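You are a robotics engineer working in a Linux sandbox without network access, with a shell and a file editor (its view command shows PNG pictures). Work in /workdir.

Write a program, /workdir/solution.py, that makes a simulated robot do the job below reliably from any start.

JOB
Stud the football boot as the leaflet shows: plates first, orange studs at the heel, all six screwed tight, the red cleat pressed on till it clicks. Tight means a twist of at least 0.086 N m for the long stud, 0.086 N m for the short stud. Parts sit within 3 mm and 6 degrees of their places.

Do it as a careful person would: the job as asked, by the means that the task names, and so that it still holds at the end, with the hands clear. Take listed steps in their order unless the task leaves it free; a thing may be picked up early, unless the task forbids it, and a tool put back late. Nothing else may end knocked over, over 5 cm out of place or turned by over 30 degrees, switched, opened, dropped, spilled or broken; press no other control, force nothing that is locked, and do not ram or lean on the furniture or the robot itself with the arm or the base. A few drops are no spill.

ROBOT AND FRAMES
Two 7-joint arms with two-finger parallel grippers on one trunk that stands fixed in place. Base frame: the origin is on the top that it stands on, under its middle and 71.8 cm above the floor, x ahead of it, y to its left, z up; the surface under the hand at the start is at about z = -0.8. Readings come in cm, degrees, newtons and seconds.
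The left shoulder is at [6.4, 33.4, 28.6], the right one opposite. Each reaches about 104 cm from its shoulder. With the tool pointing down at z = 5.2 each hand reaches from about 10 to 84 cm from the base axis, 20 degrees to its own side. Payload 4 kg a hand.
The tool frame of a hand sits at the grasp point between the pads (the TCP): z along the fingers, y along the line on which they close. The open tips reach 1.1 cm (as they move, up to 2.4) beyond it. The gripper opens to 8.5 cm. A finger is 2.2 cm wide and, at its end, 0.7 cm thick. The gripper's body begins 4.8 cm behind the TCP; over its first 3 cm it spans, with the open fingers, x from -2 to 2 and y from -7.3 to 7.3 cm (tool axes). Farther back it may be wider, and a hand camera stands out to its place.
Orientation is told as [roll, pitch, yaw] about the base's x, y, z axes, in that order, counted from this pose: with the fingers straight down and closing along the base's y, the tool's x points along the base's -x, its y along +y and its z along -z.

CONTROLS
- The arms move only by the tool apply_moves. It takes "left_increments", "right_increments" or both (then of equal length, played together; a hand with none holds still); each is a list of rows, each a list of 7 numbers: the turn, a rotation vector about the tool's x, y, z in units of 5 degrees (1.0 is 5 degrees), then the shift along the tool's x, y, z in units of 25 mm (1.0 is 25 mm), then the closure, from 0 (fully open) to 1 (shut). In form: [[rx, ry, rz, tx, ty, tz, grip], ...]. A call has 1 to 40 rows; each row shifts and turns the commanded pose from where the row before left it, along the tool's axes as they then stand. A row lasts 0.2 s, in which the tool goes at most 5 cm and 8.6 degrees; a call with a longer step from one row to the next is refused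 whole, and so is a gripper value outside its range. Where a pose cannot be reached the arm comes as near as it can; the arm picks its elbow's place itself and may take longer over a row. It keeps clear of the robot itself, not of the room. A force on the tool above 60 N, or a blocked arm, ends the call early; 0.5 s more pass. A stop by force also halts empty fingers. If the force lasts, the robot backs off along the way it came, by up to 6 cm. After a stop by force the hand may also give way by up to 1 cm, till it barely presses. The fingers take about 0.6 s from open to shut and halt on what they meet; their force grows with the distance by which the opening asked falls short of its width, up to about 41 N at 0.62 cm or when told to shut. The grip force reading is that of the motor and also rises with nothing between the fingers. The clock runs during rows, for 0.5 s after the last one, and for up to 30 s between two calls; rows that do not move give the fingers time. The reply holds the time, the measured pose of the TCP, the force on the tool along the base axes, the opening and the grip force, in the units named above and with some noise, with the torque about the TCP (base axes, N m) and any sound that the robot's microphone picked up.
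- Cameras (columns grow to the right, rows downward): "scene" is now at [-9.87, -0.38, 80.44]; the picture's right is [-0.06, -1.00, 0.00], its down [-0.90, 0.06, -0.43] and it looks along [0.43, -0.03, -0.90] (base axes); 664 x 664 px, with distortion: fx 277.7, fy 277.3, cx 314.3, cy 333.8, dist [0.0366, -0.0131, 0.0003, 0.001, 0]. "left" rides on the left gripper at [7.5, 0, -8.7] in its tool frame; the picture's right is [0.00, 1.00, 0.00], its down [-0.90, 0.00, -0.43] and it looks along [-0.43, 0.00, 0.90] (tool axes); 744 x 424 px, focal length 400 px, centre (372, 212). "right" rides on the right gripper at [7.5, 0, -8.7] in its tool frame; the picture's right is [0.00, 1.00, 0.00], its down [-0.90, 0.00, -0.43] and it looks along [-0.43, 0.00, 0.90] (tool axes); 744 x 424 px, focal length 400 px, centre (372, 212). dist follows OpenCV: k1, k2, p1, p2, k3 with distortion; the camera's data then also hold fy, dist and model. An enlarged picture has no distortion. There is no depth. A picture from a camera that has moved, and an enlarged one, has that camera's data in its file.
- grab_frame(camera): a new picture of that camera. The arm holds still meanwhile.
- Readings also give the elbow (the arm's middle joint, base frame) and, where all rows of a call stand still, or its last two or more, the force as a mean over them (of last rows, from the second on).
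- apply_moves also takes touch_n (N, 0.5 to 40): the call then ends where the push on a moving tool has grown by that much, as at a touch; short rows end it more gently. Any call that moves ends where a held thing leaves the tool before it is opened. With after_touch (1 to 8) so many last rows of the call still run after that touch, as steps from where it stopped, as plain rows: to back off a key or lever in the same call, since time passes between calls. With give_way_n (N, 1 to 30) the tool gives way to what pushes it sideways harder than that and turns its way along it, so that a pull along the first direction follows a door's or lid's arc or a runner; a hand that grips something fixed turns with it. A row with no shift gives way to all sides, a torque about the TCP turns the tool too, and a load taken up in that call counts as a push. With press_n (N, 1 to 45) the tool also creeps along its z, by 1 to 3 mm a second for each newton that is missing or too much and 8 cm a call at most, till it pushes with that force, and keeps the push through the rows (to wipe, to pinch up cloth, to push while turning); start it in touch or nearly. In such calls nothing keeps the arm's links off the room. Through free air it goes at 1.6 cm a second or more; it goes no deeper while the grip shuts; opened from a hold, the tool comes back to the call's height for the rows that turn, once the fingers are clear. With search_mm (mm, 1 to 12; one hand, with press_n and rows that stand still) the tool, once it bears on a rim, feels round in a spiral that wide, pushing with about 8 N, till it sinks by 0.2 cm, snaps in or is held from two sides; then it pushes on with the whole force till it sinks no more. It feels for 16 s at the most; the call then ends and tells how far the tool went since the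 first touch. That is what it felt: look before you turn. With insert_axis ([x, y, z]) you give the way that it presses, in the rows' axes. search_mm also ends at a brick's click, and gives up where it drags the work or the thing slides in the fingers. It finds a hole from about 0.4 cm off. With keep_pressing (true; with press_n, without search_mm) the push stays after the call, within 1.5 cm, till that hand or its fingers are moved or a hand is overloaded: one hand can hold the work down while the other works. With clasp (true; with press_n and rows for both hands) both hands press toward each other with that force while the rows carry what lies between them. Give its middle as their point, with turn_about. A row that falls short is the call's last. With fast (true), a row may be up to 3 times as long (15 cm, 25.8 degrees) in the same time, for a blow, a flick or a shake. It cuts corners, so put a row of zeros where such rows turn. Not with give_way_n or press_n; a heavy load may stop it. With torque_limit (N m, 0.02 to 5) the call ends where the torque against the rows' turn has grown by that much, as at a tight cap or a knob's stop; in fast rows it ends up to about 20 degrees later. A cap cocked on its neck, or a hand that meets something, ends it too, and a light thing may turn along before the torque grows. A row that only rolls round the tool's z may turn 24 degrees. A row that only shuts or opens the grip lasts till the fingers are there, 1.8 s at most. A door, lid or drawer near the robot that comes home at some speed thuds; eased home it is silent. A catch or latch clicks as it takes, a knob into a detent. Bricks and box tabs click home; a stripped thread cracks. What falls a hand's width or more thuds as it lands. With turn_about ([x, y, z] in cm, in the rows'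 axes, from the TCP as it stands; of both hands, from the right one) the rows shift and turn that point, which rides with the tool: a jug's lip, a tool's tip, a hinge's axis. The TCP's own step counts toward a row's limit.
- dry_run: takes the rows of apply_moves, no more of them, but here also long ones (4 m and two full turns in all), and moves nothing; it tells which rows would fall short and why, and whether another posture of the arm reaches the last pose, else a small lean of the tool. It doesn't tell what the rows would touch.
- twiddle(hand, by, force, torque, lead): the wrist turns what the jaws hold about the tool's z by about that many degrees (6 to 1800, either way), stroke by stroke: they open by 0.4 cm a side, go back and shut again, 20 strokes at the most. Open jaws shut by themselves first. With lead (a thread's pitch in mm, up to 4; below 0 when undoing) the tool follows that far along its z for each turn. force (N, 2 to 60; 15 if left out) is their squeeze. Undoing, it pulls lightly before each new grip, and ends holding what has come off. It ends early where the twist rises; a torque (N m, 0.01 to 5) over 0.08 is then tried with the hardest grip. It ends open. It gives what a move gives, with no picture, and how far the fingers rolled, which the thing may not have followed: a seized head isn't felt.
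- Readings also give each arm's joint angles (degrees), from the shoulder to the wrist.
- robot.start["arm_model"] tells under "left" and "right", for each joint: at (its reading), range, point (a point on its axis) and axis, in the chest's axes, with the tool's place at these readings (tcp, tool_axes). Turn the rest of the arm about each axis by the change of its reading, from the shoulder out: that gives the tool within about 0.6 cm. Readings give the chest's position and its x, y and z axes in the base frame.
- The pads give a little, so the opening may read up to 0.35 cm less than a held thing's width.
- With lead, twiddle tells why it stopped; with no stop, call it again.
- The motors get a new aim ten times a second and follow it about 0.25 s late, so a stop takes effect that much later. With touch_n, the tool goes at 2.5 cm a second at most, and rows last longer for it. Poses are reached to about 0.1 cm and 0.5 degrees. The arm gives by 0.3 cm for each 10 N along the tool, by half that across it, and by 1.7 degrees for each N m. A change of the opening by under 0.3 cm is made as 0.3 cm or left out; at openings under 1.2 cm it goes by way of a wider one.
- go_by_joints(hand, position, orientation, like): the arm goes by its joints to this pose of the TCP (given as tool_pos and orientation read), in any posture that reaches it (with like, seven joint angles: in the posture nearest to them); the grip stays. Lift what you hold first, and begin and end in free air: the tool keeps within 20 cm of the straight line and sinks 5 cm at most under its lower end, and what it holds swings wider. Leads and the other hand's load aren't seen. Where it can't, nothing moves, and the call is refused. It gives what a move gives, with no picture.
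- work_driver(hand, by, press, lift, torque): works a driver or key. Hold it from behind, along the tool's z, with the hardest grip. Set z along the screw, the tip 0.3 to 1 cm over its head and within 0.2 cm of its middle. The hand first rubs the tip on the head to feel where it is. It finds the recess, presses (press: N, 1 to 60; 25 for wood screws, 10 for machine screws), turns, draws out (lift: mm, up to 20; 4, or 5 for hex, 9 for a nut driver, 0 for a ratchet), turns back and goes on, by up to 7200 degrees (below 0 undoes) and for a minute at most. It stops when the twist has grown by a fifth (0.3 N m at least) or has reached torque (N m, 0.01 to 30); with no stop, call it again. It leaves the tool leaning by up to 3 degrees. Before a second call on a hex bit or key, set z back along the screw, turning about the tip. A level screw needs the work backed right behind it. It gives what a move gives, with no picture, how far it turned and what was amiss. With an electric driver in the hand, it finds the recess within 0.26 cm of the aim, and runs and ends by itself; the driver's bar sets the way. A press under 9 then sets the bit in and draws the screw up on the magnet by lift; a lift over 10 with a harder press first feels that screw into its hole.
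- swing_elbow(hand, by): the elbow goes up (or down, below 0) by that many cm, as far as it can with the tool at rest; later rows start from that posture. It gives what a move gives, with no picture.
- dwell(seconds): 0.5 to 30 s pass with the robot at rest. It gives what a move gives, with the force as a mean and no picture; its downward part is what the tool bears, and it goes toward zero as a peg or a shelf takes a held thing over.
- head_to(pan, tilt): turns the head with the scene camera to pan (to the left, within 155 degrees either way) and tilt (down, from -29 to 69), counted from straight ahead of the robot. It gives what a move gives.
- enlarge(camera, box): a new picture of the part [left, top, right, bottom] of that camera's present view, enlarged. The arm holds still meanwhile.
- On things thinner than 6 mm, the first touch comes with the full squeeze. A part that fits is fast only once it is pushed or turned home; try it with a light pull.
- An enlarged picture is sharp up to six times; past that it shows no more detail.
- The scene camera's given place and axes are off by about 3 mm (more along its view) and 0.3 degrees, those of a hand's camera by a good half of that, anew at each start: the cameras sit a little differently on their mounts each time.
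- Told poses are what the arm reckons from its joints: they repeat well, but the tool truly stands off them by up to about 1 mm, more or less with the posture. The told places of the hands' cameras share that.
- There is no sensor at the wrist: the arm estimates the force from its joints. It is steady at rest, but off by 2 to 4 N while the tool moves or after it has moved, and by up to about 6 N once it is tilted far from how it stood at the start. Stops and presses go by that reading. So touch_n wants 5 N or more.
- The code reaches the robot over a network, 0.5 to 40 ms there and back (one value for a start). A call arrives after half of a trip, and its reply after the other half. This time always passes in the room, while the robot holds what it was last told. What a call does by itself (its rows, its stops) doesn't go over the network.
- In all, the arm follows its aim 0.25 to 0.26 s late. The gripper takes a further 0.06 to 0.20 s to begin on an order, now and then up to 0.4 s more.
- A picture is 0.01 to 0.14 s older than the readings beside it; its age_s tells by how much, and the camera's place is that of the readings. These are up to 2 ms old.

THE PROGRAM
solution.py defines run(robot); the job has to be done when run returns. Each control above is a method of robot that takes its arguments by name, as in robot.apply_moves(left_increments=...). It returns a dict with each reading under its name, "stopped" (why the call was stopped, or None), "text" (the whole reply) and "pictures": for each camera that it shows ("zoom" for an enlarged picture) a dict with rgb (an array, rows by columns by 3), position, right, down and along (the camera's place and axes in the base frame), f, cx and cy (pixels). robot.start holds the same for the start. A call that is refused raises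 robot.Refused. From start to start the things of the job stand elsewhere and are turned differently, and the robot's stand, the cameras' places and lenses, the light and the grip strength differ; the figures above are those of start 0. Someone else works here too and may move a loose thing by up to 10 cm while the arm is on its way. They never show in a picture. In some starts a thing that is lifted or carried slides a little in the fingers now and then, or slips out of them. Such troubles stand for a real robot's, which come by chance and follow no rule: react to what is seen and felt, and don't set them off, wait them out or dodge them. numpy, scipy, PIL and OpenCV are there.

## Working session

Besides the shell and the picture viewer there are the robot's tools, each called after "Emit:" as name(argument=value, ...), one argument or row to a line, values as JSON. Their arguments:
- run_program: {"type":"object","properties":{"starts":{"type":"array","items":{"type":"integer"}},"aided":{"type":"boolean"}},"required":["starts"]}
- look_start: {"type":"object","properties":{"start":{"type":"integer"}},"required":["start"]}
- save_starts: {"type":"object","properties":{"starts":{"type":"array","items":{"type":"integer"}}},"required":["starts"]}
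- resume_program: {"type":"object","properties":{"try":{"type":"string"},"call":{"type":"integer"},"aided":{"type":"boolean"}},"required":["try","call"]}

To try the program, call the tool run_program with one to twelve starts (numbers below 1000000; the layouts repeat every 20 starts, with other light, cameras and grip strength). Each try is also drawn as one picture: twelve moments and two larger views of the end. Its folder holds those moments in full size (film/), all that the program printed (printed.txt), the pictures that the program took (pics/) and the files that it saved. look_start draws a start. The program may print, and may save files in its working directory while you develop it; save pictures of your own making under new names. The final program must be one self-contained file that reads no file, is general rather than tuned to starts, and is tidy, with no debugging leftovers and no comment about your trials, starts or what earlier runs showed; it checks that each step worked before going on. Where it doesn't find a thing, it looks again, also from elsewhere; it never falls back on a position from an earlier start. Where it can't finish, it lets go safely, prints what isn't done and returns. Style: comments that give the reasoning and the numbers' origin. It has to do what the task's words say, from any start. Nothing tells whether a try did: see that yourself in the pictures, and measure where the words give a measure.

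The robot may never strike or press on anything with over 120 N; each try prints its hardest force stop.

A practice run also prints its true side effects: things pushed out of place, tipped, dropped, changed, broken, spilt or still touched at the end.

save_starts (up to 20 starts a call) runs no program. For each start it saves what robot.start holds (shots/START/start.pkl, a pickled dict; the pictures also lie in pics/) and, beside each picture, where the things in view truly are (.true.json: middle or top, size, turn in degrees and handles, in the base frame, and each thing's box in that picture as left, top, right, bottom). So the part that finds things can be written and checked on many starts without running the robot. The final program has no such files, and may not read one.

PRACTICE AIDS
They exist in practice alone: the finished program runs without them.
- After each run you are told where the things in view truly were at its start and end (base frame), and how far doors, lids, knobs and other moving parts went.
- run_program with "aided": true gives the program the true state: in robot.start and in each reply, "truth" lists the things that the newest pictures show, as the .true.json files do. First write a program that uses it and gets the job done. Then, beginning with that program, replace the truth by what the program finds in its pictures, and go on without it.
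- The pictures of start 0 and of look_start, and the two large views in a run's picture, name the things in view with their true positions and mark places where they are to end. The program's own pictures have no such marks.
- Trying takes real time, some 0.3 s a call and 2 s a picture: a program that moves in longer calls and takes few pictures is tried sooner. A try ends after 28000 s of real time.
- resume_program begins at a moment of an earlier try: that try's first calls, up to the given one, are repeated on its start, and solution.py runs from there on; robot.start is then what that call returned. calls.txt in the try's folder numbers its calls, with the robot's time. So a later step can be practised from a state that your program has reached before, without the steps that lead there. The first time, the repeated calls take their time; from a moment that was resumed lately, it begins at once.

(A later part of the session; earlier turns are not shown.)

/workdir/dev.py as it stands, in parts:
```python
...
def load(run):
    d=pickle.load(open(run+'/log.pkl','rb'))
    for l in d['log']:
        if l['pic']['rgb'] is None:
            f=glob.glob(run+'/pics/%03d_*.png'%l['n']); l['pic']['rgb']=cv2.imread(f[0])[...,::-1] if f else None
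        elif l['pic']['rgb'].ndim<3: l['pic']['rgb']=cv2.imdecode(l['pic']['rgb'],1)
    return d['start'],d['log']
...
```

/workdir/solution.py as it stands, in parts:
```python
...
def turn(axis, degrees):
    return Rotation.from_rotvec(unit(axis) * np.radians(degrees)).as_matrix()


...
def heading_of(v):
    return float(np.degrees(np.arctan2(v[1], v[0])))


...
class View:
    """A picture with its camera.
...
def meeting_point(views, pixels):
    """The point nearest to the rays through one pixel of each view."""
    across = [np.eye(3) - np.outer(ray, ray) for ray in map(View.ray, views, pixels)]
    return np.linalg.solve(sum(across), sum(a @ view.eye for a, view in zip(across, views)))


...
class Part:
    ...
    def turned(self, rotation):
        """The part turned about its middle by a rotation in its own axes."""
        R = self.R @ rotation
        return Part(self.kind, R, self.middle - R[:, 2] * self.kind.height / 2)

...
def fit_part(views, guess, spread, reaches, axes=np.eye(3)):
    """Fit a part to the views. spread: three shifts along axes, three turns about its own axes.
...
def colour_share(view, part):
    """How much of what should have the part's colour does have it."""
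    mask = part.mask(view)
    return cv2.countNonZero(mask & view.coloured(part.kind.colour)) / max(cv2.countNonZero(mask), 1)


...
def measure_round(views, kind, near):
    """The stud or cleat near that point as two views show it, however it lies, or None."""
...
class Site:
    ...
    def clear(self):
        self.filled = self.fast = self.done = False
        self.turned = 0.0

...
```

View /workdir/pics/a.png

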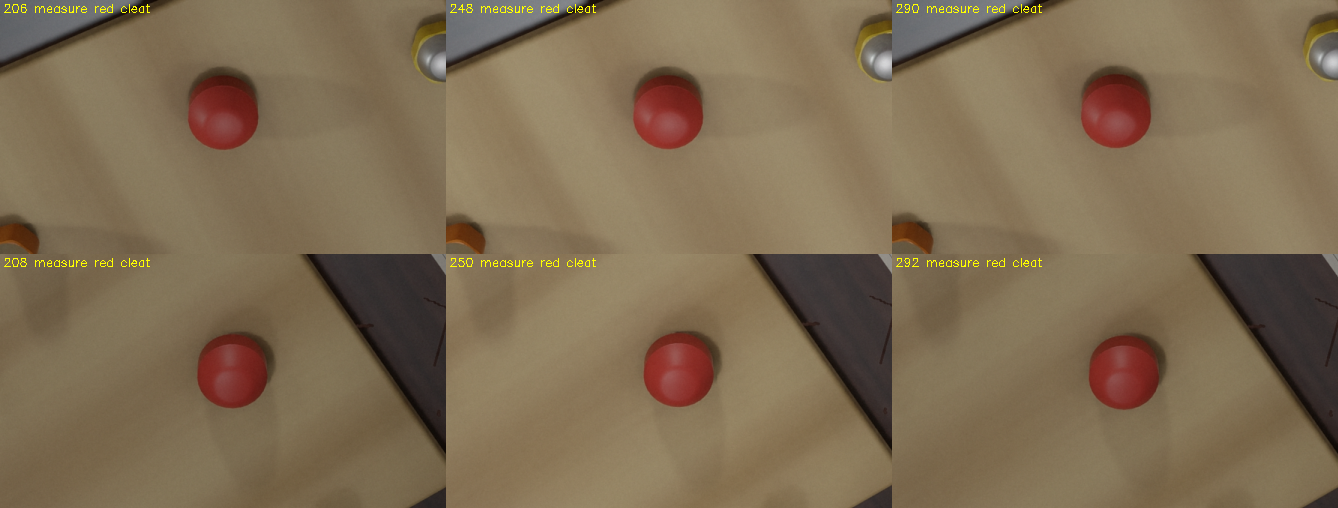

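```bash
cd /workdir && cat src/b_fit.py; sed -n 60,175p src/e_parts.py; sed -n 222,330p src/e_parts.py
```

```text
# ---------------------------------------------------------------- shapes

def planes_of(solid):
    return np.unique(ConvexHull(solid).equations.round(4), axis=0)


def distance(solids, points):
    """How far at least each point is from the solids, given by their planes; below 0 inside."""
    return np.min([(planes[:, :3] @ np.transpose(points) + planes[:, 3:]).max(0) for planes in solids], axis=0)


class Shape:
    """A thing made of convex solids, with the edges that a camera sees on it.

    holes lists (middle, radius, outward z sign) of round holes in its flat faces. Their rims
    count threefold: they are what has to meet the posts, and tell top from bottom.
    """

    def __init__(self, solids, holes=(), spacing=0.12):
        self.solids = [np.asarray(s, float) for s in solids]
        self.corners = np.vstack(self.solids)
        self.planes, rows = [planes_of(solid) for solid in self.solids], []
        for solid in self.solids:
            hull = ConvexHull(solid)
            for i, (triangle, others) in enumerate(zip(hull.simplices, hull.neighbors)):
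                for k, j in enumerate(others):
                    n, m = hull.equations[i, :3], hull.equations[j, :3]
                    if j > i and n @ m < 0.9999:
                        a, b = solid[np.delete(triangle, k)]
                        length = np.linalg.norm(b - a)
                        count = int(length / spacing) + 1
                        rows += [[*(a + (b - a) * (s + 0.5) / count), *unit(b - a), *n, *m,
                                  length / count] for s in range(count)]
        for middle, radius, sign in holes:
            rows += [[*(middle + radius * level(a)), *level(a + 90), *(sign * UP), 0, 0, 0,
                      3 * radius * np.radians(15)] for a in range(0, 360, 15)]
        rows = np.array(rows)
        # Where two solids meet flush, the seam between them does not show.
        at, n, m = rows[:, 0:3], 0.03 * rows[:, 6:9], 0.03 * rows[:, 9:12]
        one, other, both = (distance(self.planes, at + probe) < -0.005 for probe in (n - m, m - n, n + m))
        rows = rows[~((one | other) & ~both & m.any(1))]
        self.points, self.tangents = rows[:, 0:3], rows[:, 3:6]
        self.sides, self.lengths = (rows[:, 6:9], rows[:, 9:12]), rows[:, 12]
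        self.sharp = (self.sides[0] * self.sides[1]).sum(1) < np.cos(np.radians(30))

    def hides(self, points, eye):
        """Which of the points lie inside or behind the shape, seen from the eye."""
        hidden = np.zeros(len(points), bool)
        for planes in self.planes:
            height = points @ planes[:, :3].T + planes[:, 3] + 0.015
            rate = (eye - points) @ planes[:, :3].T + 1e-12
            enters = np.where(rate < 0, -height / rate, 0).max(1).clip(0)
            leaves = np.where(rate > 0, -height / rate, 1).min(1)
            hidden |= enters < leaves
        return hidden

    def edges(self, eye):
        """Indices of the outline and crease points seen from the eye."""
        first, second = (((eye - self.points) * n).sum(1) > 0 for n in self.sides)
        seen = np.flatnonzero((first != second) | (self.sharp & first))
        return seen[~self.hides(self.points[seen], eye)]


def box(x, y, z):
    return np.array(list(itertools.product(x, y, z)), float)


def surface_points(solid, spacing):
    """The corners of a solid, and points about spacing apart on its faces."""
    points = []
    for triangle in solid[ConvexHull(solid).simplices]:
        n = int(2 * np.linalg.norm(triangle - np.roll(triangle, 1, 0), axis=1).max() / spacing) + 1
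        points += [np.array([i, j, n - i - j]) @ triangle / n for i in range(n + 1) for j in range(n + 1 - i)]
    points = np.array(points)
    return np.vstack([solid, points[np.unique(points // spacing, axis=0, return_index=True)[1]]])


def lathe(profile, sides=24):
    """Corners of a turned solid from its (radius, height) pairs."""
    return np.array([r * level(a * 360 / sides) + h * UP for r, h in profile for a in range(sides)])


# ---------------------------------------------------------------- pictures

class View:
    """A picture with its camera.

    mount corrects the told pose (cm and degrees in the camera's axes); white is the colour
    in which this camera shows a white thing.
    """

    def __init__(self, picture, mount=np.zeros(6), white=np.ones(3)):
        self.rgb, self.white = np.ascontiguousarray(picture["rgb"]), white
        self.f = picture["f"]
        self.centre = np.array([picture["cx"], picture["cy"]]) - 0.5
        u, _, vt = np.linalg.svd(np.c_[picture["right"], picture["down"], picture["along"]])
        self.told = u @ vt, np.array(picture["position"], float)
        self.R, self.eye = self.corrected(mount)
        self.smooth = cv2.GaussianBlur(self.rgb.astype(np.float32), (0, 0), 0.9)
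        self.free = np.ones(self.rgb.shape[:2], np.uint8)

    def corrected(self, mount):
        R, eye = self.told
        return R @ turn_by(mount[3:]), eye + R @ mount[:3]

    def pixels(self, local):
        return self.f * local[..., :2] / np.maximum(local[..., 2:], 0.1) + self.centre

    def project(self, points):
        return self.pixels((np.asarray(points) - self.eye) @ self.R)

    def ray(self, pixel):
        flat = (np.asarray(pixel, float) - self.centre) / self.f
        return unit(flat @ self.R[:, :2].T + self.R[:, 2])

    def on_level(self, pixel, z):
        ray = self.ray(pixel)
        return self.eye + ray * (z - self.eye[2]) / ray[..., 2:]

    def scale(self, point):
        """Pixels per cm at that point."""
        return self.f / max((point - self.eye) @ self.R[:, 2], 0.1)

    def sample(self, image, pixels):
        # OpenCV takes maps of at most 32767 rows, so the pixels are laid out 256 to a row.
        count = pixels.size // 2
        rows = np.resize(pixels.astype(np.float32), (count // 256 + 1, 256, 2))
        out = cv2.remap(image, rows, None, cv2.INTER_LINEAR, borderMode=cv2.BORDER_REPLICATE)
        return out.reshape(-1, *image.shape[2:])[:count].reshape(pixels.shape[:-1] + image.shape[2:])

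    def shows(self, pixels, border=3):
        rows, columns = self.free.shape
        inside = ((pixels > border) & (pixels < [columns - border, rows - border])).all(-1)
        return inside & (self.sample(self.free, pixels) > 0)

    def paint(self, image, solids, value=1, rim=0):
        """Fill the solids' outlines, widened by rim pixels."""
        for solid in solids:
            outline = cv2.convexHull(np.round(self.project(solid) * 8).astype(np.int32))
            cv2.fillConvexPoly(image, outline, value, shift=3)
            if rim >= 1:
                cv2.polylines(image, [outline], True, value, int(2 * rim), shift=3)
        return image

    def coloured(self, colour):
        """Mask of the free pixels that pass colour(log red/green, log green/blue, grey level)."""
        red, green, blue = np.log(self.smooth * (self.white.mean() / self.white) + 8).transpose(2, 0, 1)
        return colour(red - green, green - blue, self.smooth.mean(2)) * self.free


def match_edges(view, shape, R, t, reach):
    """Look across each edge of the shape (posed in the camera's axes) for a step in colour.

    Gives the model points, the edges' normals, the pixels found, and for each point the
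    length of edge that it stands for and how clear its step is (0 to 1).
    """
    seen = shape.edges(-R.T @ t)
    here = view.pixels(shape.points[seen] @ R.T + t)
    shown = view.shows(here)
    seen, here = seen[shown], here[shown]
    if len(seen) == 0:
        return None
    points, scale = shape.points[seen], view.f / t[2]
    along = (view.pixels((points + 0.01 * shape.tangents[seen]) @ R.T + t) - here) * 100 + 1e-9
    length = shape.lengths[seen] * np.linalg.norm(along, axis=1) / scale
    along = unit(along)
    normal = along[:, ::-1] * [1, -1]
    span = max(reach * scale, 2.0)
    offsets = np.arange(-round(span * 2) - 2, round(span * 2) + 3) / 2
    line = here[:, None] + normal[:, None] * offsets[:, None]
    colours = sum(view.sample(view.smooth, line + along[:, None] * s) for s in (-1.2, 0, 1.2)) / 3
    # Dividing by the root of the brightness lets edges in shade count like lit ones.
    step = np.linalg.norm(colours[:, 2:] - colours[:, :-2], axis=2)
    step *= np.sqrt(120 / (colours[:, 1:-1].mean(2) + 20))
    before, middle, after = step[:, :-2], step[:, 1:-1], step[:, 2:]
    peaks = (middle >= before) & (middle > after)
    worth = peaks * np.sqrt(middle) * np.exp(-0.7 * (offsets[2:-2] / span) ** 2)
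    pick = np.arange(len(seen)), worth.argmax(1)
    a, b, c = before[pick], middle[pick], after[pick]
    shift = offsets[2:-2][pick[1]] + np.clip(0.25 * (a - c) / (a - 2 * b + c - 1e-6), -0.5, 0.5)
    clear = np.clip((b - 2.0) / 6.0, 0, 1) * peaks[pick]
    return points, normal, here + normal * shift[:, None], length, clear


FIXED = 1e-4    # the spread of a number that a fit is to leave alone


def fit_edges(sights, x0, spread, reaches):
    """Adjust the numbers x till the shapes' edges lie on the pictures' edges.

    sights lists (view, shape, locate), where locate(x, view) gives the shape's axes and
    origin in that camera's axes. spread tells how far each number may be off x0, reaches
    how far (cm) to look for an edge in each round. Gives x and, for each sight, the share
    of its edges that the picture bears out (nan if none are in the picture).
    """
    x0, spread = np.array(x0, float), np.array(spread, float)
    x = x0.copy()
    for reach in reaches:
        found = [match_edges(view, shape, *locate(x, view), reach) for view, shape, locate in sights]
        used = [(sight, match) for sight, match in zip(sights, found) if match is not None]
        if not used:
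            return x, np.full(len(sights), np.nan)

        def misses(x):
            out = []
            for (view, _, locate), (points, normal, pixels, _, _) in used:
                R, t = locate(x, view)
                local = points @ R.T + t
                out.append(((view.pixels(local) - pixels) * normal).sum(1) * local[:, 2] / view.f)
            return out

        # An edge is found to 0.3 mm or a pixel, anew on each stretch three times that long.
        errors = [max(0.03, locate(x, view)[1][2] / view.f) for (view, _, locate), _ in used]
        trust = np.concatenate([match[3] * match[4] / (3 * error ** 3)
                                for (_, match), error in zip(used, errors)])
        miss = np.concatenate(misses(x))
        J = np.array([(np.concatenate(misses(x + d)) - miss) * 100 for d in np.diag(spread) / 100]).T
        step = np.zeros(len(x))
        for _ in range(5):
            weight = trust / (1 + ((miss + J @ step) / (reach / 3)) ** 2)
            step = -np.linalg.solve(J.T @ (J * weight[:, None]) + np.eye(len(x)),
                                    J.T @ (weight * miss) + (x - x0) / spread)
        x = x + step * spread
    left = iter(misses(x))
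    shares = [np.nan if match is None else
              np.average(match[4] * (np.abs(next(left)) < 0.6 * reaches[-1]), weights=match[3] + 1e-9)
              for match in found]
    return x, np.array(shares)


def upright(x, view):
    """For fit_edges: a thing that stands at x[:3], turned to the heading x[3]."""
    return view.R.T @ turn(UP, x[3]), view.R.T @ (x[:3] - view.eye)


def grid(near, span, step):
    """Level places around a point, span cm either way (or span[0] along x, span[1] along y)."""
    x, y = (np.arange(-half, half + step / 2, step) for half in np.broadcast_to(span, 2))
    return near[:3] + np.stack(np.meshgrid(x, y, [0]), -1).reshape(-1, 3)


def search_edges(view, shape, places, headings, step):
    """Try an upright shape at all the places, which lie step cm apart, and at each heading.

    Gives the place and heading where most of its edges have a parallel edge in the picture.
    """
    near = places.mean(0)
    gx, gy = (cv2.Sobel(view.smooth, cv2.CV_32F, *order, scale=1 / 8) for order in ((1, 0), (0, 1)))
    field = np.dstack([(gx * gx - gy * gy).sum(2), (2 * gx * gy).sum(2), (gx * gx + gy * gy).sum(2)])
    # A slope of 2.5 grey levels a pixel stands out from grain; steeper ones count no more.
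    field = field[..., :2] / (field[..., 2:] + 3 * 2.5 ** 2) * view.free[..., None]
    field = cv2.GaussianBlur(field, (0, 0), 0.6 * step * view.scale(near))
    field[[0, -1]] = field[:, [0, -1]] = 0
    local = ((places - view.eye) @ view.R).astype(np.float32)
    best, best_worth = None, -np.inf
    for heading in headings:
        R, t = upright(np.r_[near, heading], view)
        seen = shape.edges(-R.T @ t)
        shown = view.shows(view.pixels(shape.points[seen] @ R.T + t))
        if shown.any() and np.ptp(places, axis=0).max() < 5:
            seen = seen[shown]
        run = np.cumsum(shape.lengths[seen])
        seen = seen[np.searchsorted(run, np.linspace(0, run[-1], 90, endpoint=False))]
        points = shape.points[seen] @ R.T
        along = view.pixels(points + t + 0.01 * shape.tangents[seen] @ R.T) - view.pixels(points + t)
        twice = 2 * np.arctan2(along[:, 1], along[:, 0])
        found = view.sample(field, view.pixels(local[:, None] + points.astype(np.float32)))
        worth = -found.reshape(len(places), -1) @ np.c_[np.cos(twice), np.sin(twice)].ravel()
        if worth.max() > best_worth:
            best, best_worth = np.r_[places[worth.argmax()], heading], worth.max()
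    return best


def locate_upright(view, shape, places, headings, step):
    """Search as above, then fit. Gives place and heading, and the share of edges borne out."""
    x = search_edges(view, shape, places, headings, step)
    x, shares = fit_edges([(view, shape, upright)], x, [1, 1, FIXED, 4], np.array([1.5, 1, 0.7, 0.6]) * step)
    return x, np.nan_to_num(shares[0])


def meeting_point(views, pixels):
    """The point nearest to the rays through one pixel of each view."""
    across = [np.eye(3) - np.outer(ray, ray) for ray in map(View.ray, views, pixels)]
    return np.linalg.solve(sum(across), sum(a @ view.eye for a, view in zip(across, views)))

    The clearest comes first. A standing stud shows only a thin ring of colour, which may fall
    into pieces, so a patch is a disc with much more of the colour than the ring around it.
    """
    mask = view.coloured(kind.colour)
    radius = 1.3 * kind.radius * view.scale(view.on_level(np.array(mask.shape[::-1]) / 2, z))
    away = np.hypot(*np.mgrid[-int(2 * radius):int(2 * radius) + 1, -int(2 * radius):int(2 * radius) + 1]) / radius
    kernel = np.where(away < 1, 1 - 0.3 * away ** 2, -1.0 * (away < 2)) / (np.pi * radius ** 2)
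    worth = cv2.filter2D(mask.astype(np.float32), -1, kernel, borderType=cv2.BORDER_CONSTANT)
    while worth.max() > 0.03:
        peak = cv2.minMaxLoc(worth)[3]
        cv2.circle(worth, peak, int(1.5 * radius), 0, -1)
        yield mask & cv2.circle(np.zeros_like(mask), peak, int(radius), 1, -1)


def fit_part(views, guess, spread, reaches, axes=np.eye(3)):
    """Fit a part to the views. spread: three shifts along axes, three turns about its own axes.

    Gives the part and the least share of its edges that a view bears out.
    """
    def pose(x):
        R = guess.R @ turn_by([x[3], x[4], 0]) @ turn_by(x[5] * UP)
        return R, guess.middle + axes @ x[:3] - R[:, 2] * guess.kind.height / 2

    def locate(x, view):
        R, t = pose(x)
        return view.R.T @ R, view.R.T @ (t - view.eye)

    # A hexagon repeats after 60 degrees, so one of two starts is within 15 degrees of it.
    fits = [fit_edges([(view, guess.kind.shape, locate) for view in views], [0] * 5 + [spin], spread, reaches)
            for spin in ((0, 30) if isinstance(guess.kind, Stud) else (0,))]
    x, shares = max(fits, key=lambda fit: np.nan_to_num(fit[1]).sum())
    return Part(guess.kind, *pose(x)), np.nan_to_num(shares).min()


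def fit_held(view, guess, tool):
    """Fit a part that is held between the fingers.

    One picture tells the direction to the part well but its distance poorly. So the part is taken
    to be at the height at which it was gripped, unless that puts it over 1.6 mm aside;
    then it has slid down in the fingers, or been pushed up.
    """
    axes = turn(UP, heading_of(tool[:, 0]))

    def fitted(slide):
        shifts = [0.02, 0.03, 0.2] if slide else [0.08, 0.03, 0.01]
        spread = shifts + [FIXED, FIXED, 20 if isinstance(guess.kind, Stud) else FIXED]
        part, share = fit_part([view], guess.shifted(slide * UP), spread, [0.2, 0.12, 0.07, 0.07], axes)
        aside = (part.t - guess.t) @ axes[:, 0]
        worth = share + 0.5 * overlap(part.mask(view), seen) - 0.15 * ((slide != 0) + (aside / 0.16) ** 2)
        # Along the pads, the guess and the picture are each good to half a millimetre.
        return part.shifted(-np.clip(aside / 2, -0.05, 0.05) * axes[:, 0]), worth

    seen = view.coloured(guess.kind.colour) & view.paint(np.zeros_like(view.free), guess.solids, 1, view.scale(guess.t))
    return max(map(fitted, (0, 0.3, -0.3, -0.6, -0.9)), key=lambda fit: fit[1])[0]


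def colour_share(view, part):
    """How much of what should have the part's colour does have it."""
    mask = part.mask(view)
    return cv2.countNonZero(mask & view.coloured(part.kind.colour)) / max(cv2.countNonZero(mask), 1)


def stray_edges(view, part):
    """Length (cm) of the clear edges on the part's coloured faces that its shape does not explain."""
    R, t = view.R.T @ part.R, view.R.T @ (part.t - view.eye)
    scale, shape = view.scale(part.t), part.kind.shape
    rest = part.mask(view)
    for pixel in view.pixels(shape.points[shape.edges(-R.T @ t)] @ R.T + t):
        cv2.circle(rest, np.round(pixel).astype(int).tolist(), int(0.16 * scale), 0, -1)
    return cv2.countNonZero(cv2.Canny(view.smooth.astype(np.uint8), 35, 70) & rest) / scale


def plate_places(view, kind, places, least=0.5):
    """Those of the places around which at least that share of the view has the plate's colour."""
    size = int(1.8 * view.scale(places.mean(0)))
    share = cv2.blur(view.coloured(kind.colour).astype(np.float32), (size, size))
    pixels = view.project(places)
    return places[view.shows(pixels) & (view.sample(share, pixels) > least)]


@functools.lru_cache(maxsize=None)
def plate_lies(kind):
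    """The plate with either face up, flat or with one end or one side raised: (axes, shape) of each."""
    lies = [turn([1, 0, 0], tilt) for tilt in (0, 20, 45, 135, 160, 180)] \
        + [turn([0, 1, 0], tilt) for tilt in (35, 90, 140)]
    return [(R, Shape([(solid - kind.height / 2 * UP) @ R.T for solid in kind.shape.solids])) for R in lies]


def measure_plate(views, kind, near):
    """The plate near that point as two views show it, however it lies, or None."""
    places = [plate_places(view, kind, grid(near, 3.6, 0.2), 0.2) for view in views]
    if min(map(len, places)) == 0:
        return None

    def fitted(R, shape):
        """Start both from where the views agree and, as one may have been misled, from each one's own find."""
        found = [search_edges(view, shape, spots, range(-180, 180, 5), 0.2) for view, spots in zip(views, places)]
        agreed = meeting_point(views, [view.project(x[:3]) for view, x in zip(views, found)])
        guesses = [Part(kind, np.eye(3), middle - kind.height / 2 * UP).turned(turn(UP, x[3]) @ R)
                   for x in found for middle in (agreed, x[:3])]
        return [fit_part(views, guess, [1, 1, 1, 12, 12, 12], [0.5, 0.4, 0.3, 0.2, 0.1, 0.07]) for guess in guesses]

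    def worth(fit):
        part, share = fit
        return share + np.mean([colour_share(view, part) - 0.03 * stray_edges(view, part) for view in views])

    # Turned over, a plate keeps its outline but for the rib: try the best two that way as well.
    fits = sorted((fit for lie in plate_lies(kind) for fit in fitted(*lie)), key=worth)
    fits += [fit_part(views, part.flipped(PLATE_THICKNESS), [0.3, 0.3, 0.3, 5, 5, 5], [0.3, 0.2, 0.1, 0.07])
             for part, _ in fits[-2:]]
    note(sorted([(round(worth((p, s)), 2), round(p.tilt)) for p, s in fits])[::-1][:7])  #DEV
    return finish(views, max(fits, key=worth)[0])


def measure_round(views, kind, near):
    return part if share > 0.4 and colour > (0.55 if part.kind is BLACK else 0.2) else None
```

```bash
cd /workdir && cat src/x_log.py; ls *.py | tr '\n' ' '; grep -l measure_round t*.py; grep -n "def look" -A22 src/c_hand.py
```

```text
import pickle, time, traceback
np.set_printoptions(precision=2,suppress=True,linewidth=250)
LOG=[]; TAG=['']; NOTES=[]; CALLS=[]; NOW=[0,0]
def note(*a):
    NOTES.append('%d %.0fs '%tuple(NOW)+' '.join(str(round(float(x),2)) if isinstance(x,(float,np.floating)) else ' '.join(str(x).replace('np.float64','').replace('array','').split()) for x in a))
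class Spy:
    """Records pictures with poses for offline work."""
    def __init__(s,robot): s._r=robot; s.start=robot.start; s.Refused=robot.Refused; s.last=robot.start; s.truth=robot.start.get('truth'); s.n=0
    def near(s,p):
        if not s.truth: return ''
        t=min(s.truth,key=lambda t:np.linalg.norm(t['centre']-p)); return '%s %s y%s t%s'%(t['name'][:5],t['centre'],t.get('yaw'),t.get('tilt'))
    def __getattr__(s,name):
        f=getattr(s._r,name)
        def g(**kw):
            try: r=f(**kw)
            except s.Refused as e:
                note('REFUSED',name,e); raise
            s.n+=1
            if r.get('truth'): s.truth=r['truth']
            if name in('grab_frame','enlarge'):
                pic=dict(list(r['pictures'].values())[0]); pic['rgb']=cv2.imencode('.png',np.asarray(pic['rgb']))[1]
                LOG.append(dict(tag=TAG[0],n=s.n,cam=kw['camera'],pic=pic,truth=r.get('truth'),read={k:v for k,v in s.last.items() if k.startswith(('left','right','clock'))}))
                CALLS.append('%d %s %s %s'%(s.n,name,kw['camera'],TAG[0]))
            else:
                s.last=r; h=kw.get('hand') or ('left' if 'left_increments' in kw else 'right')
                extra=[l[:330] for l in r['text'].split('\n') if not l.startswith(('left_','right_','chest','head','clock')) and 'joints allow' not in l]
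                extra=['touch' if "as much as was asked" in l else l for l in extra if 'stops so far' not in l]
                CALLS.append(' '.join(map(str,[s.n,r['clock'],name[:5],h[0],len(kw.get(h+'_increments',[])),{k:v for k,v in kw.items() if k.endswith(('_n','_mm'))} or '',r[h+'_tool_pos'],r[h+'_orientation'],'F',r[h+'_force'],'T',r[h+'_wrist_torque'][2],'g',r[h+'_finger_gap'],r[h+'_gripper_force'],'q',np.round(r[h+'_joint angles']).astype(int).tolist(),s.near(np.array(r[h+'_tool_pos'])-[0,0,2]),extra or ''])).replace(', ',','))
                if [e for e in extra if e!='touch']: NOW[0]=s.n; note('TEXT',extra)
            NOW[:]=s.n,s.last['clock']
            return r
        return g
_run=run
STATES={}; STATE=None
SH=[SOLE,LEAFLET,STUD_BOARD,PLATE_BOARD]
def save_state(J):
    sc=J.scene
    STATES[J.robot.n]=pickle.dumps(dict(n=J.robot.n,hands=[{k:getattr(h,k) for k in('mount','white','aim_p','aim_R','opening','sole')} for h in J.hands],
      scene={k:getattr(sc,k) for k in('table','mount','white')},places={SH.index(k):v for k,v in sc.places.items()},
      sites=[{k:getattr(s,k) for k in('filled','fast','done','turned','tries')} for s in sc.sites]))
_prep=Job.prepare
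def prep(J):
    if not STATE: return _prep(J)
    import base64
    d=pickle.loads(base64.b64decode(STATE)); J.robot.n=d['n']
    for h,v in zip(J.hands,d['hands']): vars(h).update(v)
    for h,v in zip(J.scene.sites,d['sites']): vars(h).update(v)
    vars(J.scene).update(d['scene']); J.scene.places={SH[k]:v for k,v in d['places'].items()}
Job.prepare=prep
def saving(f):
    def g(J,*a):
        save_state(J); note('STATE',f.__name__); return f(J,*a)
    return g
Job.fit=saving(Job.fit); Job.is_on=saving(Job.is_on)
def run(robot):
    robot=Spy(robot); t0=time.time()
    try: _run(robot)
    except Exception: print('\n'.join(l for l in traceback.format_exc().split('\n') if '^^' not in l)[-450:])
    st={k:v for k,v in robot.start.items() if k!='pictures'}
    pickle.dump(dict(start=st,log=LOG),open('log.pkl','wb'))
    pickle.dump(STATES,open('states.pkl','wb'))
    open('notes.txt','w').write('\n'.join(NOTES)+'\n'); open('trace.txt','w').write('\n'.join(CALLS)+'\n')
    print('clock',robot.last['clock'],'real',round(time.time()-t0),'cpu',round(time.process_time()))
dev.py e1.py e10.py e11.py e12.py e13.py e14.py e15.py e16.py e17.py e18.py e19.py e2.py e20.py e21.py e22.py e23.py e3.py e4.py e5.py e6.py e7.py e8.py e9.py ends.py ex.py gr.py hist.py lint.py mt.py near.py pv.py sk.py slides.py solution.py st.py sub.py t13.py t14.py t15.py t16.py t17.py t20.py t21.py t22.py t23.py t24.py t25.py t26.py t27.py t28.py t29.py t30.py t31.py t32.py t33.py t34.py t35.py t36.py t37.py t38.py t39.py t40.py t41.py t42.py t43.py t44.py t45.py t46.py t47.py t48.py t49.py t50.py t51.py t52.py t53.py t54.py t55.py t56.py t57.py t58.py t59.py t60.py t61.py t62.py t63.py t64.py t65.py t66.py t67.py t7.py t9.py tq.py v1.py v2.py x1.py x2.py x3.py x4.py t13.py
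t9.py
239:    def look(self, at=None, across=None):
240-        """A picture from the hand's camera, enlarged to show `across` cm around the point `at`."""
241-        if at is None:
242-            picture = self.robot.grab_frame(camera=self.name)["pictures"][self.name]
243-        else:
244-            # The camera's place, axes, focal length and picture size are those of the robot's data.
245-            x, y, z = self.R.T @ (at - self.p) - CAMERA
246-            depth = 0.903 * z - 0.43 * x
247-            middle = 400 * np.array([y, -0.903 * x - 0.43 * z]) / depth + [372, 212]
248-            half = np.array([372, 212]) * np.clip(400 * across / depth / 424, 1 / 6, 0.95)
249-            middle = np.clip(middle, half, [744, 424] - half)
250-            window = np.round(np.r_[middle - half, middle + half]).astype(int).tolist()
251-            picture = self.robot.enlarge(camera=self.name, box=window)["pictures"]["zoom"]
252-        view = View(picture, self.mount, self.white)
253-        # Wide open, the fingers draw back by 1.3 cm.
254-        back = 1.3 * (self.gap / WIDE_OPEN) ** 3 * self.R[:, 2]
255-        view.paint(view.free, placed(finger_solids(self.gap), self.R, self.p - back), 0, 0.1 * view.scale(self.p))
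256-        return view
257-
258-
259:def looking_at(point, yaw, z):
260-    """Pose at height z from which the camera, 25.5 degrees off the fingers, has the point in its middle."""
261-    R = down(yaw)
262-    eye = point + (z - CAMERA[2] - point[2]) * (UP - 0.477 * level(yaw))
263-    return eye - R @ CAMERA, R
```

```bash
cd /workdir && nproc && cat > t68.py <<'EOF'
import sys,pickle,cv2,numpy as np
import solution as S
def pairs(run):
    d=pickle.load(open(f'runs/{run}/log.pkl','rb'))['log']; st=pickle.load(open(f'runs/{run}/states.pkl','rb'))
    s=pickle.loads(st[min(st)]); H=dict(zip(('right','left'),s['hands']))
    m=[l for l in d if l['tag'].startswith('measure') and l['cam']!='scene' and l['pic']['f']>401]
    for a,b in zip(m,m[1:]):
        if 0<b['n']-a['n']<=4 and a['tag']==b['tag'] and a['cam']==b['cam'] and not a.get('used'):
            b['used']=True
            vs=[]
            for l in (a,b):
                pic=dict(l['pic']); pic['rgb']=cv2.imdecode(pic['rgb'],1)
                vs.append(S.View(pic,H[l['cam']]['mount'],H[l['cam']]['white']))
            yield a,b,vs
KINDS={k.name:k for k in vars(S).values() if isinstance(k,S.Kind)} if hasattr(S,'Kind') else {}
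if __name__=='__main__':
    for a,b,vs in pairs('054_start615'):
        if 'cleat' not in a['tag']: continue
        kind=S.CLEAT
        near=S.meeting_point(vs,[v.centre*0+np.array(v.rgb.shape[1::-1])/2 for v in vs])
        S.NOTES.clear()
        got=[]
        old=S.finish
        S.finish=lambda views,part:(got.append(part),old(views,part))[1]
        p=S.measure_round(vs,kind,near); S.finish=old
        print(a['n'],b['n'],S.NOTES)
        if not got: continue
        part=got[0]; part=part.turned(part.R.T)
        for v in vs:
            q,sh=S.fit_part([v],part,[0.3,0.3,S.FIXED,S.FIXED,S.FIXED,20],[0.15,0.1,0.07,0.07])
            print('   ',q.middle,round(sh,2))
        print('  true',[t['centre'] for t in b['truth'] if 'cleat' in t['name']])
EOF
python t68.py
```

```text
2
206 208 ['0 0s [((1.47), 2), ((1.2), 27), ((1.19), 43), ((1.17), 178)]', '0 0s red cleat [ 39.47 -18.33 0.87] 0.0 0.38 0.9']
    [ 39.47 -18.32   0.85] 0.84
    [ 39.39 -18.37   0.85] 0.83
  true [[39.4, -18.3, 1.1]]
248 250 ['0 0s [((1.54), 3), ((1.27), 27), ((1.23), 56), ((1.21), 178)]', '0 0s red cleat [ 39.44 -18.34 0.84] 0.0 0.31 0.92']
    [ 39.43 -18.33   0.79] 0.84
    [ 39.33 -18.39   0.79] 0.86
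  true [[39.4, -18.3, 1.1]]
290 292 ['0 0s [((1.82), 0), ((1.78), 0), ((1.52), 179), ((1.51), 179)]', '0 0s red cleat [ 39.41 -18.32 0.84] 0.0 0.78 0.93']
    [ 39.43 -18.31   0.84] 0.84
    [ 39.38 -18.33   0.84] 0.85
  true [[39.4, -18.3, 1.1]]
```

```bash
cd /workdir && cat > t69.py <<'EOF'
import sys,glob,os,pickle,numpy as np,cv2
cv2.setNumThreads(1)
import solution as S
from t68 import pairs
K={k.name:k for k in vars(S).values() if hasattr(k,'colour') and hasattr(k,'name') and not isinstance(k,type)}
old=S.finish; got=[]
S.finish=lambda views,part:got.append(part)
for run in sys.argv[1:]:
    run=os.path.basename(run)
    if not os.path.exists(f'runs/{run}/states.pkl'): continue
    try: P=list(pairs(run))
    except Exception as e: print('#',run,e); continue
    for a,b,vs in P:
        kind=K[a['tag'][8:]]
        near=S.meeting_point(vs,[np.array(v.rgb.shape[1::-1])/2 for v in vs])
        got.clear()
        (S.measure_plate if isinstance(kind,S.Plate) else S.measure_round)(vs,kind,near)
        if not got: continue
        part=got[0]; lean=5.0
        if part.tilt<8: part,lean=part.turned(part.R.T@S.turn(S.UP,S.heading_of(part.R[:,0]))),S.FIXED
        part,share=S.fit_part(vs,part,[0.3,0.3,0.3,lean,lean,20],[0.15,0.1,0.07,0.07])
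        own=min(S.fit_part([v],part,[0.07,0.07]+[S.FIXED]*4,[0.12,0.07,0.07])[1] for v in vs)
        col=min(S.colour_share(v,part) for v in vs)
        T=[t for t in (b['truth'] or []) if t['name'].startswith(kind.name)]
        d=min([np.linalg.norm(np.array(t['centre'])-part.middle) for t in T],default=99 if b['truth'] else -1)
        print(run,b['n'],kind.name.replace(' ','_'),'%.2f %.2f %.2f %.2f %d'%(d,share,own,col,part.tilt),flush=True)
EOF
export OMP_NUM_THREADS=1 OPENBLAS_NUM_THREADS=1
(python t69.py runs/054_start* runs/030_start* > t69a.txt 2>&1 &) ; (python t69.py runs/045_start* runs/034_start* > t69b.txt 2>&1 &); sleep 560; wc -l t69a.txt t69b.txt; pgrep -f t69.py
```

```text
  168 t69a.txt
  210 t69b.txt
  378 total
15199
15201
```

```bash
cd /workdir && sleep 420; pgrep -f t69.py; cat t69a.txt t69b.txt | wc -l; echo "false (d>0.9):"; cat t69a.txt t69b.txt | awk '$4>0.9' ; echo "true low:"; cat t69a.txt t69b.txt | awk '$4<=0.9 && ($5<0.55 || $6<0.6)'
```

```text
15199
574
false (d>0.9):
054_start602 63 green_plate 99.00 0.88 0.88 0.89 0
054_start602 111 blue_plate 99.00 0.84 0.87 0.91 0
054_start602 159 black_plate 99.00 0.76 0.75 0.88 0
054_start602 206 red_cleat 99.00 0.64 0.83 0.94 0
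054_start603 63 green_plate 99.00 0.83 0.83 0.89 0
054_start603 112 blue_plate 99.00 0.82 0.91 0.92 0
054_start603 161 black_plate 99.00 0.85 0.79 0.84 0
054_start603 208 red_cleat 99.00 0.85 0.85 0.93 0
054_start604 69 green_plate 99.00 0.82 0.85 0.89 0
054_start604 118 blue_plate 99.00 0.83 0.86 0.91 0
054_start604 166 black_plate 99.00 0.70 0.74 0.86 0
054_start604 213 red_cleat 99.00 0.83 0.82 0.96 0
054_start606 64 green_plate 99.00 0.69 0.68 0.89 0
054_start606 113 blue_plate 99.00 0.92 0.91 0.92 0
054_start606 161 black_plate 99.00 0.69 0.87 0.86 0
054_start606 208 red_cleat 99.00 0.85 0.85 0.95 0
054_start609 67 green_plate 99.00 0.81 0.85 0.89 0
054_start609 116 blue_plate 99.00 0.59 0.83 0.92 0
054_start609 167 black_plate 99.00 0.85 0.78 0.86 0
054_start609 216 red_cleat 99.00 0.85 0.85 0.96 0
054_start610 69 green_plate 99.00 0.92 0.91 0.88 0
054_start610 119 blue_plate 99.00 0.87 0.86 0.93 0
054_start610 167 black_plate 99.00 0.81 0.86 0.85 0
054_start610 214 red_cleat 99.00 0.83 0.84 0.94 0
054_start613 62 green_plate 99.00 0.84 0.91 0.88 0
054_start613 110 blue_plate 99.00 0.64 0.84 0.93 0
054_start613 153 blue_plate 99.00 0.65 0.80 0.92 0
054_start613 202 black_plate 99.00 0.81 0.78 0.87 0
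054_start613 249 red_cleat 99.00 0.73 0.86 0.97 0
054_start614 65 green_plate 99.00 0.80 0.84 0.89 0
054_start614 116 blue_plate 99.00 0.80 0.86 0.91 0
054_start614 165 black_plate 99.00 0.74 0.78 0.87 0
054_start614 213 red_cleat 99.00 0.81 0.82 0.93 0
054_start615 64 green_plate 99.00 0.81 0.81 0.88 0
054_start615 112 blue_plate 99.00 0.75 0.70 0.92 0
054_start615 160 black_plate 99.00 0.77 0.75 0.85 0
054_start615 208 red_cleat 99.00 0.38 0.84 0.90 0
054_start615 250 red_cleat 99.00 0.31 0.85 0.92 0
054_start615 292 red_cleat 99.00 0.78 0.84 0.93 0
054_start616 67 green_plate 99.00 0.82 0.88 0.90 0
054_start616 116 blue_plate 99.00 0.87 0.88 0.92 0
054_start616 164 black_plate 99.00 0.80 0.84 0.77 0
054_start616 211 red_cleat 99.00 0.83 0.83 0.93 0
054_start618 63 green_plate 99.00 0.85 0.87 0.90 0
054_start618 111 blue_plate 99.00 0.91 0.91 0.93 0
054_start618 160 black_plate 99.00 0.81 0.81 0.86 0
054_start618 208 red_cleat 99.00 0.77 0.74 0.97 31
054_start619 65 green_plate 99.00 0.81 0.81 0.90 0
054_start619 114 blue_plate 99.00 0.83 0.83 0.91 0
054_start619 162 black_plate 99.00 0.80 0.79 0.87 0
054_start619 209 red_cleat 99.00 0.98 1.00 0.87 148
054_start619 239 red_cleat 99.00 0.77 0.78 0.95 26
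030_start118 63 green_plate 99.00 0.79 0.84 0.89 0
030_start118 92 green_plate 99.00 0.84 0.84 0.95 22
030_start118 101 green_plate 99.00 0.84 0.84 0.95 22
030_start118 110 green_plate 99.00 0.82 0.84 0.95 22
030_start118 119 blue_plate 99.00 0.68 0.75 0.93 0
030_start118 148 blue_plate 99.00 0.84 0.86 0.93 0
030_start118 175 blue_plate 99.00 0.74 0.92 0.91 0
030_start118 224 black_plate 99.00 0.84 0.90 0.89 0
030_start118 253 black_plate 99.00 0.11 0.13 0.71 46
030_start118 260 black_plate 99.00 0.21 0.19 0.94 169
030_start118 270 black_plate 99.00 0.19 0.18 0.99 159
030_start118 279 black_plate 99.00 0.95 0.94 0.93 179
030_start118 309 black_plate 99.00 0.24 0.24 0.16 169
030_start118 315 black_plate 99.00 0.78 0.86 0.86 176
030_start118 324 black_plate 99.00 0.46 0.47 0.16 59
030_start118 330 black_plate 99.00 0.53 0.82 0.85 178
030_start118 352 green_plate 99.00 0.85 0.85 0.95 21
030_start118 373 green_plate 99.00 0.84 0.86 0.95 21
030_start118 394 green_plate 99.00 0.82 0.81 0.95 20
030_start118 415 green_plate 99.00 0.82 0.82 0.95 20
030_start118 436 black_plate 99.00 0.11 0.11 0.42 50
030_start118 443 black_plate 99.00 0.76 0.85 0.87 177
030_start118 473 black_plate 99.00 0.32 0.33 0.94 49
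030_start118 482 black_plate 99.00 0.31 0.32 0.94 49
030_start118 489 black_plate 99.00 0.59 0.88 0.85 178
030_start118 511 black_plate 99.00 0.78 0.91 0.86 177
030_start118 534 black_plate 99.00 0.68 0.95 0.89 179
030_start118 556 red_cleat 99.00 0.59 0.71 0.96 29
030_start118 585 red_cleat 99.00 0.84 0.86 0.97 88
030_start118 614 red_cleat 99.00 0.73 0.82 0.93 0
030_start201 62 green_plate 99.00 0.62 0.89 0.89 0
030_start201 91 green_plate 99.00 0.70 0.84 0.94 0
030_start201 139 blue_plate 99.00 0.74 0.75 0.93 0
030_start201 168 blue_plate 99.00 0.69 0.68 0.95 0
030_start201 189 blue_plate 99.00 0.75 0.81 0.95 0
030_start201 210 blue_plate 99.00 0.68 0.67 0.95 0
030_start201 231 black_plate 99.00 0.85 0.88 0.88 14
030_start201 259 black_plate 99.00 0.82 0.88 0.83 164
030_start201 293 black_plate 99.00 0.59 0.84 0.90 0
030_start201 340 blue_plate 99.00 0.64 0.65 0.95 0
030_start201 386 red_cleat 99.00 0.88 0.88 0.95 0
030_start201 415 red_cleat 99.00 0.88 0.88 0.95 0
030_start201 890 short_stud 36.01 0.26 0.28 0.66 133
030_start201 903 short_stud 48.31 0.44 0.48 0.33 0
030_start201 907 short_stud 36.00 0.27 0.28 0.66 132
030_start201 916 short_stud 36.04 0.24 0.24 0.74 131
030_start201 937 short_stud 36.00 0.24 0.24 0.74 131
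030_start201 1017 short_stud 36.14 0.23 0.25 0.78 118
030_start201 1026 short_stud 35.97 0.25 0.25 0.75 132
030_start201 1035 short_stud 36.03 0.24 0.25 0.76 122
030_start201 1044 short_stud 36.05 0.26 0.25 0.76 120
030_start201 1048 short_stud 37.64 0.23 0.25 0.41 62
030_start202 62 green_plate 99.00 0.68 0.87 0.89 0
030_start202 93 green_plate 99.00 0.88 0.88 0.92 0
030_start202 105 green_plate 99.00 0.84 0.87 0.91 0
030_start202 117 green_plate 99.00 0.90 0.88 0.92 0
030_start202 127 blue_plate 99.00 0.70 0.77 0.93 0
030_start202 157 blue_plate 99.00 0.80 0.79 0.95 13
030_start202 204 black_plate 99.00 0.68 0.70 0.86 0
030_start202 232 black_plate 99.00 0.62 0.62 0.81 82
030_start202 243 black_plate 99.00 0.56 0.57 0.83 82
030_start202 253 black_plate 99.00 0.63 0.65 0.84 82
030_start202 266 green_plate 99.00 0.85 0.84 0.91 0
030_start202 278 green_plate 99.00 0.85 0.85 0.91 0
030_start202 290 green_plate 99.00 0.81 0.84 0.91 0
030_start202 303 green_plate 99.00 0.85 0.85 0.90 0
030_start202 313 black_plate 99.00 0.62 0.61 0.84 82
030_start202 323 black_plate 99.00 0.70 0.70 0.84 82
030_start202 333 black_plate 99.00 0.63 0.63 0.84 82
030_start202 342 black_plate 99.00 0.57 0.55 0.84 82
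030_start202 352 red_cleat 99.00 0.84 0.84 0.96 0
030_start202 380 red_cleat 99.00 0.89 0.80 0.95 123
030_start202 414 red_cleat 99.00 0.80 0.85 0.97 0
030_start205 62 green_plate 99.00 0.56 0.62 0.88 0
030_start205 90 green_plate 99.00 0.49 0.49 0.92 0
030_start205 99 green_plate 99.00 0.61 0.72 0.94 12
030_start205 108 green_plate 99.00 0.59 0.71 0.94 12
030_start205 117 blue_plate 99.00 0.64 0.68 0.92 0
030_start205 147 blue_plate 99.00 0.59 0.58 0.94 0
030_start205 171 blue_plate 99.00 0.58 0.60 0.94 0
030_start205 194 blue_plate 99.00 0.63 0.60 0.94 0
030_start205 216 black_plate 99.00 0.65 0.70 0.85 0
030_start205 244 black_plate 99.00 0.25 0.27 0.57 62
030_start205 253 black_plate 99.00 0.58 0.58 0.52 95
030_start205 260 black_plate 99.00 0.29 0.29 0.01 175
030_start205 281 black_plate 99.00 0.40 0.41 0.35 77
030_start205 302 black_plate 99.00 0.39 0.41 0.37 82
030_start205 315 green_plate 99.00 0.21 0.21 0.91 172
030_start205 329 green_plate 99.00 0.24 0.24 0.90 173
030_start205 343 green_plate 99.00 0.15 0.15 0.95 12
030_start205 368 green_plate 99.00 0.32 0.32 0.90 176
030_start205 376 green_plate 99.00 0.30 0.29 0.26 88
030_start205 390 green_plate 99.00 0.27 0.26 0.89 157
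030_start205 406 blue_plate 99.00 0.53 0.54 0.93 0
030_start205 458 black_plate 99.00 0.27 0.32 0.97 158
030_start205 462 black_plate 99.00 0.41 0.39 0.36 85
030_start205 476 black_plate 99.00 0.46 0.46 0.36 85
030_start205 485 black_plate 99.00 0.38 0.37 0.27 77
030_start205 498 black_plate 99.00 0.41 0.42 0.41 85
030_start205 511 red_cleat 99.00 0.88 0.88 0.97 0
030_start205 540 red_cleat 99.00 0.69 0.77 0.95 89
030_start205 569 red_cleat 99.00 0.84 0.84 0.97 0
030_start207 61 green_plate 99.00 0.84 0.85 0.88 0
030_start207 89 green_plate 99.00 0.79 0.87 0.95 0
030_start207 114 green_plate 99.00 0.79 0.89 0.95 0
045_start400 67 green_plate 99.00 0.92 0.87 0.88 0
045_start400 115 blue_plate 99.00 0.82 0.88 0.91 0
045_start400 164 black_plate 99.00 0.86 0.88 0.86 0
045_start400 212 red_cleat 99.00 0.85 0.84 0.95 0
045_start401 65 green_plate 99.00 0.92 0.92 0.89 0
045_start401 115 blue_plate 99.00 0.88 0.89 0.92 0
045_start401 165 black_plate 99.00 0.81 0.79 0.86 0
045_start401 214 red_cleat 99.00 0.86 0.86 0.96 0
045_start402 63 green_plate 99.00 0.87 0.88 0.90 0
045_start402 114 blue_plate 99.00 0.88 0.89 0.92 0
045_start402 163 black_plate 99.00 0.77 0.80 0.88 0
045_start402 210 red_cleat 99.00 0.61 0.82 0.94 0
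045_start402 227 red_cleat 99.00 0.80 0.84 0.96 0
045_start402 246 red_cleat 99.00 0.63 0.87 0.88 122
045_start402 279 red_cleat 99.00 0.80 0.80 0.97 0
045_start402 325 red_cleat 99.00 0.57 0.57 0.76 0
045_start403 64 green_plate 99.00 0.84 0.84 0.89 0
045_start403 99 green_plate 99.00 0.75 0.87 0.88 0
045_start403 130 green_plate 99.00 0.73 0.82 0.92 0
045_start403 180 blue_plate 99.00 0.66 0.88 0.92 0
045_start403 229 black_plate 99.00 0.69 0.85 0.84 0
045_start403 277 red_cleat 99.00 0.85 0.86 0.96 0
045_start404 67 green_plate 99.00 0.84 0.85 0.90 0
045_start404 119 blue_plate 99.00 0.84 0.84 0.91 0
045_start404 167 black_plate 99.00 0.71 0.71 0.88 0
045_start404 215 red_cleat 99.00 0.85 0.85 0.93 0
045_start405 63 green_plate 99.00 0.76 0.82 0.89 0
045_start405 114 blue_plate 99.00 0.59 0.81 0.90 0
045_start405 164 black_plate 99.00 0.77 0.78 0.86 0
045_start405 211 red_cleat 99.00 0.72 0.83 0.96 0
045_start406 64 green_plate 99.00 0.92 0.92 0.89 0
045_start406 115 blue_plate 99.00 0.79 0.85 0.93 0
045_start406 164 black_plate 99.00 0.82 0.87 0.86 0
045_start406 212 red_cleat 99.00 0.85 0.85 0.96 0
045_start407 68 green_plate 99.00 0.78 0.86 0.88 0
045_start407 116 blue_plate 99.00 0.71 0.74 0.92 0
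045_start407 164 black_plate 99.00 0.74 0.78 0.70 0
045_start407 211 red_cleat 99.00 0.83 0.86 0.95 0
045_start408 63 green_plate 99.00 0.77 0.87 0.89 0
045_start408 94 green_plate 99.00 0.67 0.89 0.89 0
045_start408 144 blue_plate 99.00 0.54 0.92 0.92 0
045_start408 192 black_plate 99.00 0.87 0.82 0.86 0
045_start408 239 red_cleat 99.00 0.79 0.81 0.95 0
045_start410 66 green_plate 99.00 0.72 0.71 0.89 0
045_start410 115 blue_plate 99.00 0.66 0.86 0.93 0
045_start410 164 black_plate 99.00 0.68 0.83 0.87 0
045_start410 211 red_cleat 99.00 0.73 0.86 0.94 0
045_start411 63 green_plate 99.00 0.78 0.85 0.90 0
045_start411 112 blue_plate 99.00 0.90 0.91 0.94 0
045_start411 161 black_plate 99.00 0.67 0.76 0.86 0
045_start411 209 red_cleat 99.00 0.80 0.80 0.94 0
045_start412 67 green_plate 99.00 0.79 0.89 0.88 0
045_start412 117 blue_plate 99.00 0.86 0.86 0.91 0
045_start412 165 black_plate 99.00 0.72 0.75 0.86 0
045_start412 212 red_cleat 99.00 0.85 0.85 0.96 0
034_start301 63 green_plate 99.00 0.85 0.89 0.88 0
034_start301 113 blue_plate 99.00 0.86 0.85 0.91 0
034_start301 161 black_plate 99.00 0.76 0.76 0.85 0
034_start301 208 red_cleat 99.00 0.67 0.84 0.95 0
034_start303 71 green_plate 99.00 0.82 0.83 0.89 0
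034_start303 120 blue_plate 99.00 0.88 0.90 0.93 0
034_start303 168 black_plate 99.00 0.77 0.80 0.86 0
034_start303 215 red_cleat 99.00 0.57 0.86 0.94 0
034_start307 62 green_plate 99.00 0.84 0.84 0.89 0
034_start307 114 blue_plate 99.00 0.80 0.77 0.93 0
034_start307 163 black_plate 99.00 0.80 0.81 0.87 0
034_start307 210 red_cleat 99.00 0.86 0.88 0.95 0
034_start309 65 green_plate 99.00 0.84 0.85 0.88 0
034_start309 113 blue_plate 99.00 0.86 0.86 0.91 0
034_start309 161 black_plate 99.00 0.78 0.79 0.86 0
034_start309 208 red_cleat 99.00 0.86 0.86 0.96 0
034_start310 71 green_plate 99.00 0.91 0.91 0.88 0
034_start310 120 blue_plate 99.00 0.81 0.76 0.93 0
034_start310 169 black_plate 99.00 0.86 0.87 0.85 0
034_start310 216 red_cleat 99.00 0.81 0.80 0.94 0
034_start313 66 green_plate 99.00 0.86 0.91 0.89 0
034_start313 114 blue_plate 99.00 0.80 0.83 0.94 0
034_start313 157 blue_plate 99.00 0.79 0.79 0.95 0
034_start313 206 black_plate 99.00 0.76 0.83 0.87 0
034_start313 253 red_cleat 99.00 0.82 0.83 0.97 0
034_start314 62 green_plate 99.00 0.86 0.89 0.89 0
034_start314 112 blue_plate 99.00 0.56 0.57 0.83 9
034_start314 161 black_plate 99.00 0.60 0.76 0.69 0
034_start314 208 red_cleat 99.00 0.87 0.86 0.94 0
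034_start315 65 green_plate 99.00 0.87 0.85 0.89 0
034_start315 115 blue_plate 99.00 0.81 0.85 0.92 0
034_start315 163 black_plate 99.00 0.82 0.77 0.85 0
034_start315 210 red_cleat 99.00 0.84 0.84 0.95 0
034_start316 64 green_plate 99.00 0.67 0.86 0.89 0
034_start316 114 blue_plate 99.00 0.83 0.87 0.91 0
034_start316 162 black_plate 99.00 0.71 0.77 0.87 0
034_start316 210 red_cleat 99.00 0.73 0.85 0.95 0
034_start317 61 green_plate 99.00 0.43 0.47 0.88 10
034_start317 86 green_plate 99.00 0.90 0.92 0.88 0
034_start317 138 blue_plate 99.00 0.80 0.87 0.92 0
034_start317 189 black_plate 99.00 0.81 0.83 0.83 0
034_start317 237 red_cleat 99.00 0.75 0.86 0.95 0
034_start318 64 green_plate 99.00 0.86 0.87 0.89 0
034_start318 113 blue_plate 99.00 0.91 0.91 0.93 0
034_start318 162 black_plate 99.00 0.77 0.77 0.86 0
034_start318 209 red_cleat 99.00 0.69 0.77 0.96 32
034_start319 62 green_plate 99.00 0.84 0.85 0.90 0
034_start319 110 blue_plate 99.00 0.87 0.88 0.91 0
034_start319 160 black_plate 99.00 0.87 0.81 0.87 0
034_start319 207 red_cleat 99.00 0.97 0.99 0.88 148
034_start319 238 red_cleat 99.00 0.89 0.89 0.94 122
034_start319 273 red_cleat 99.00 0.73 0.85 0.94 0
true low:
```

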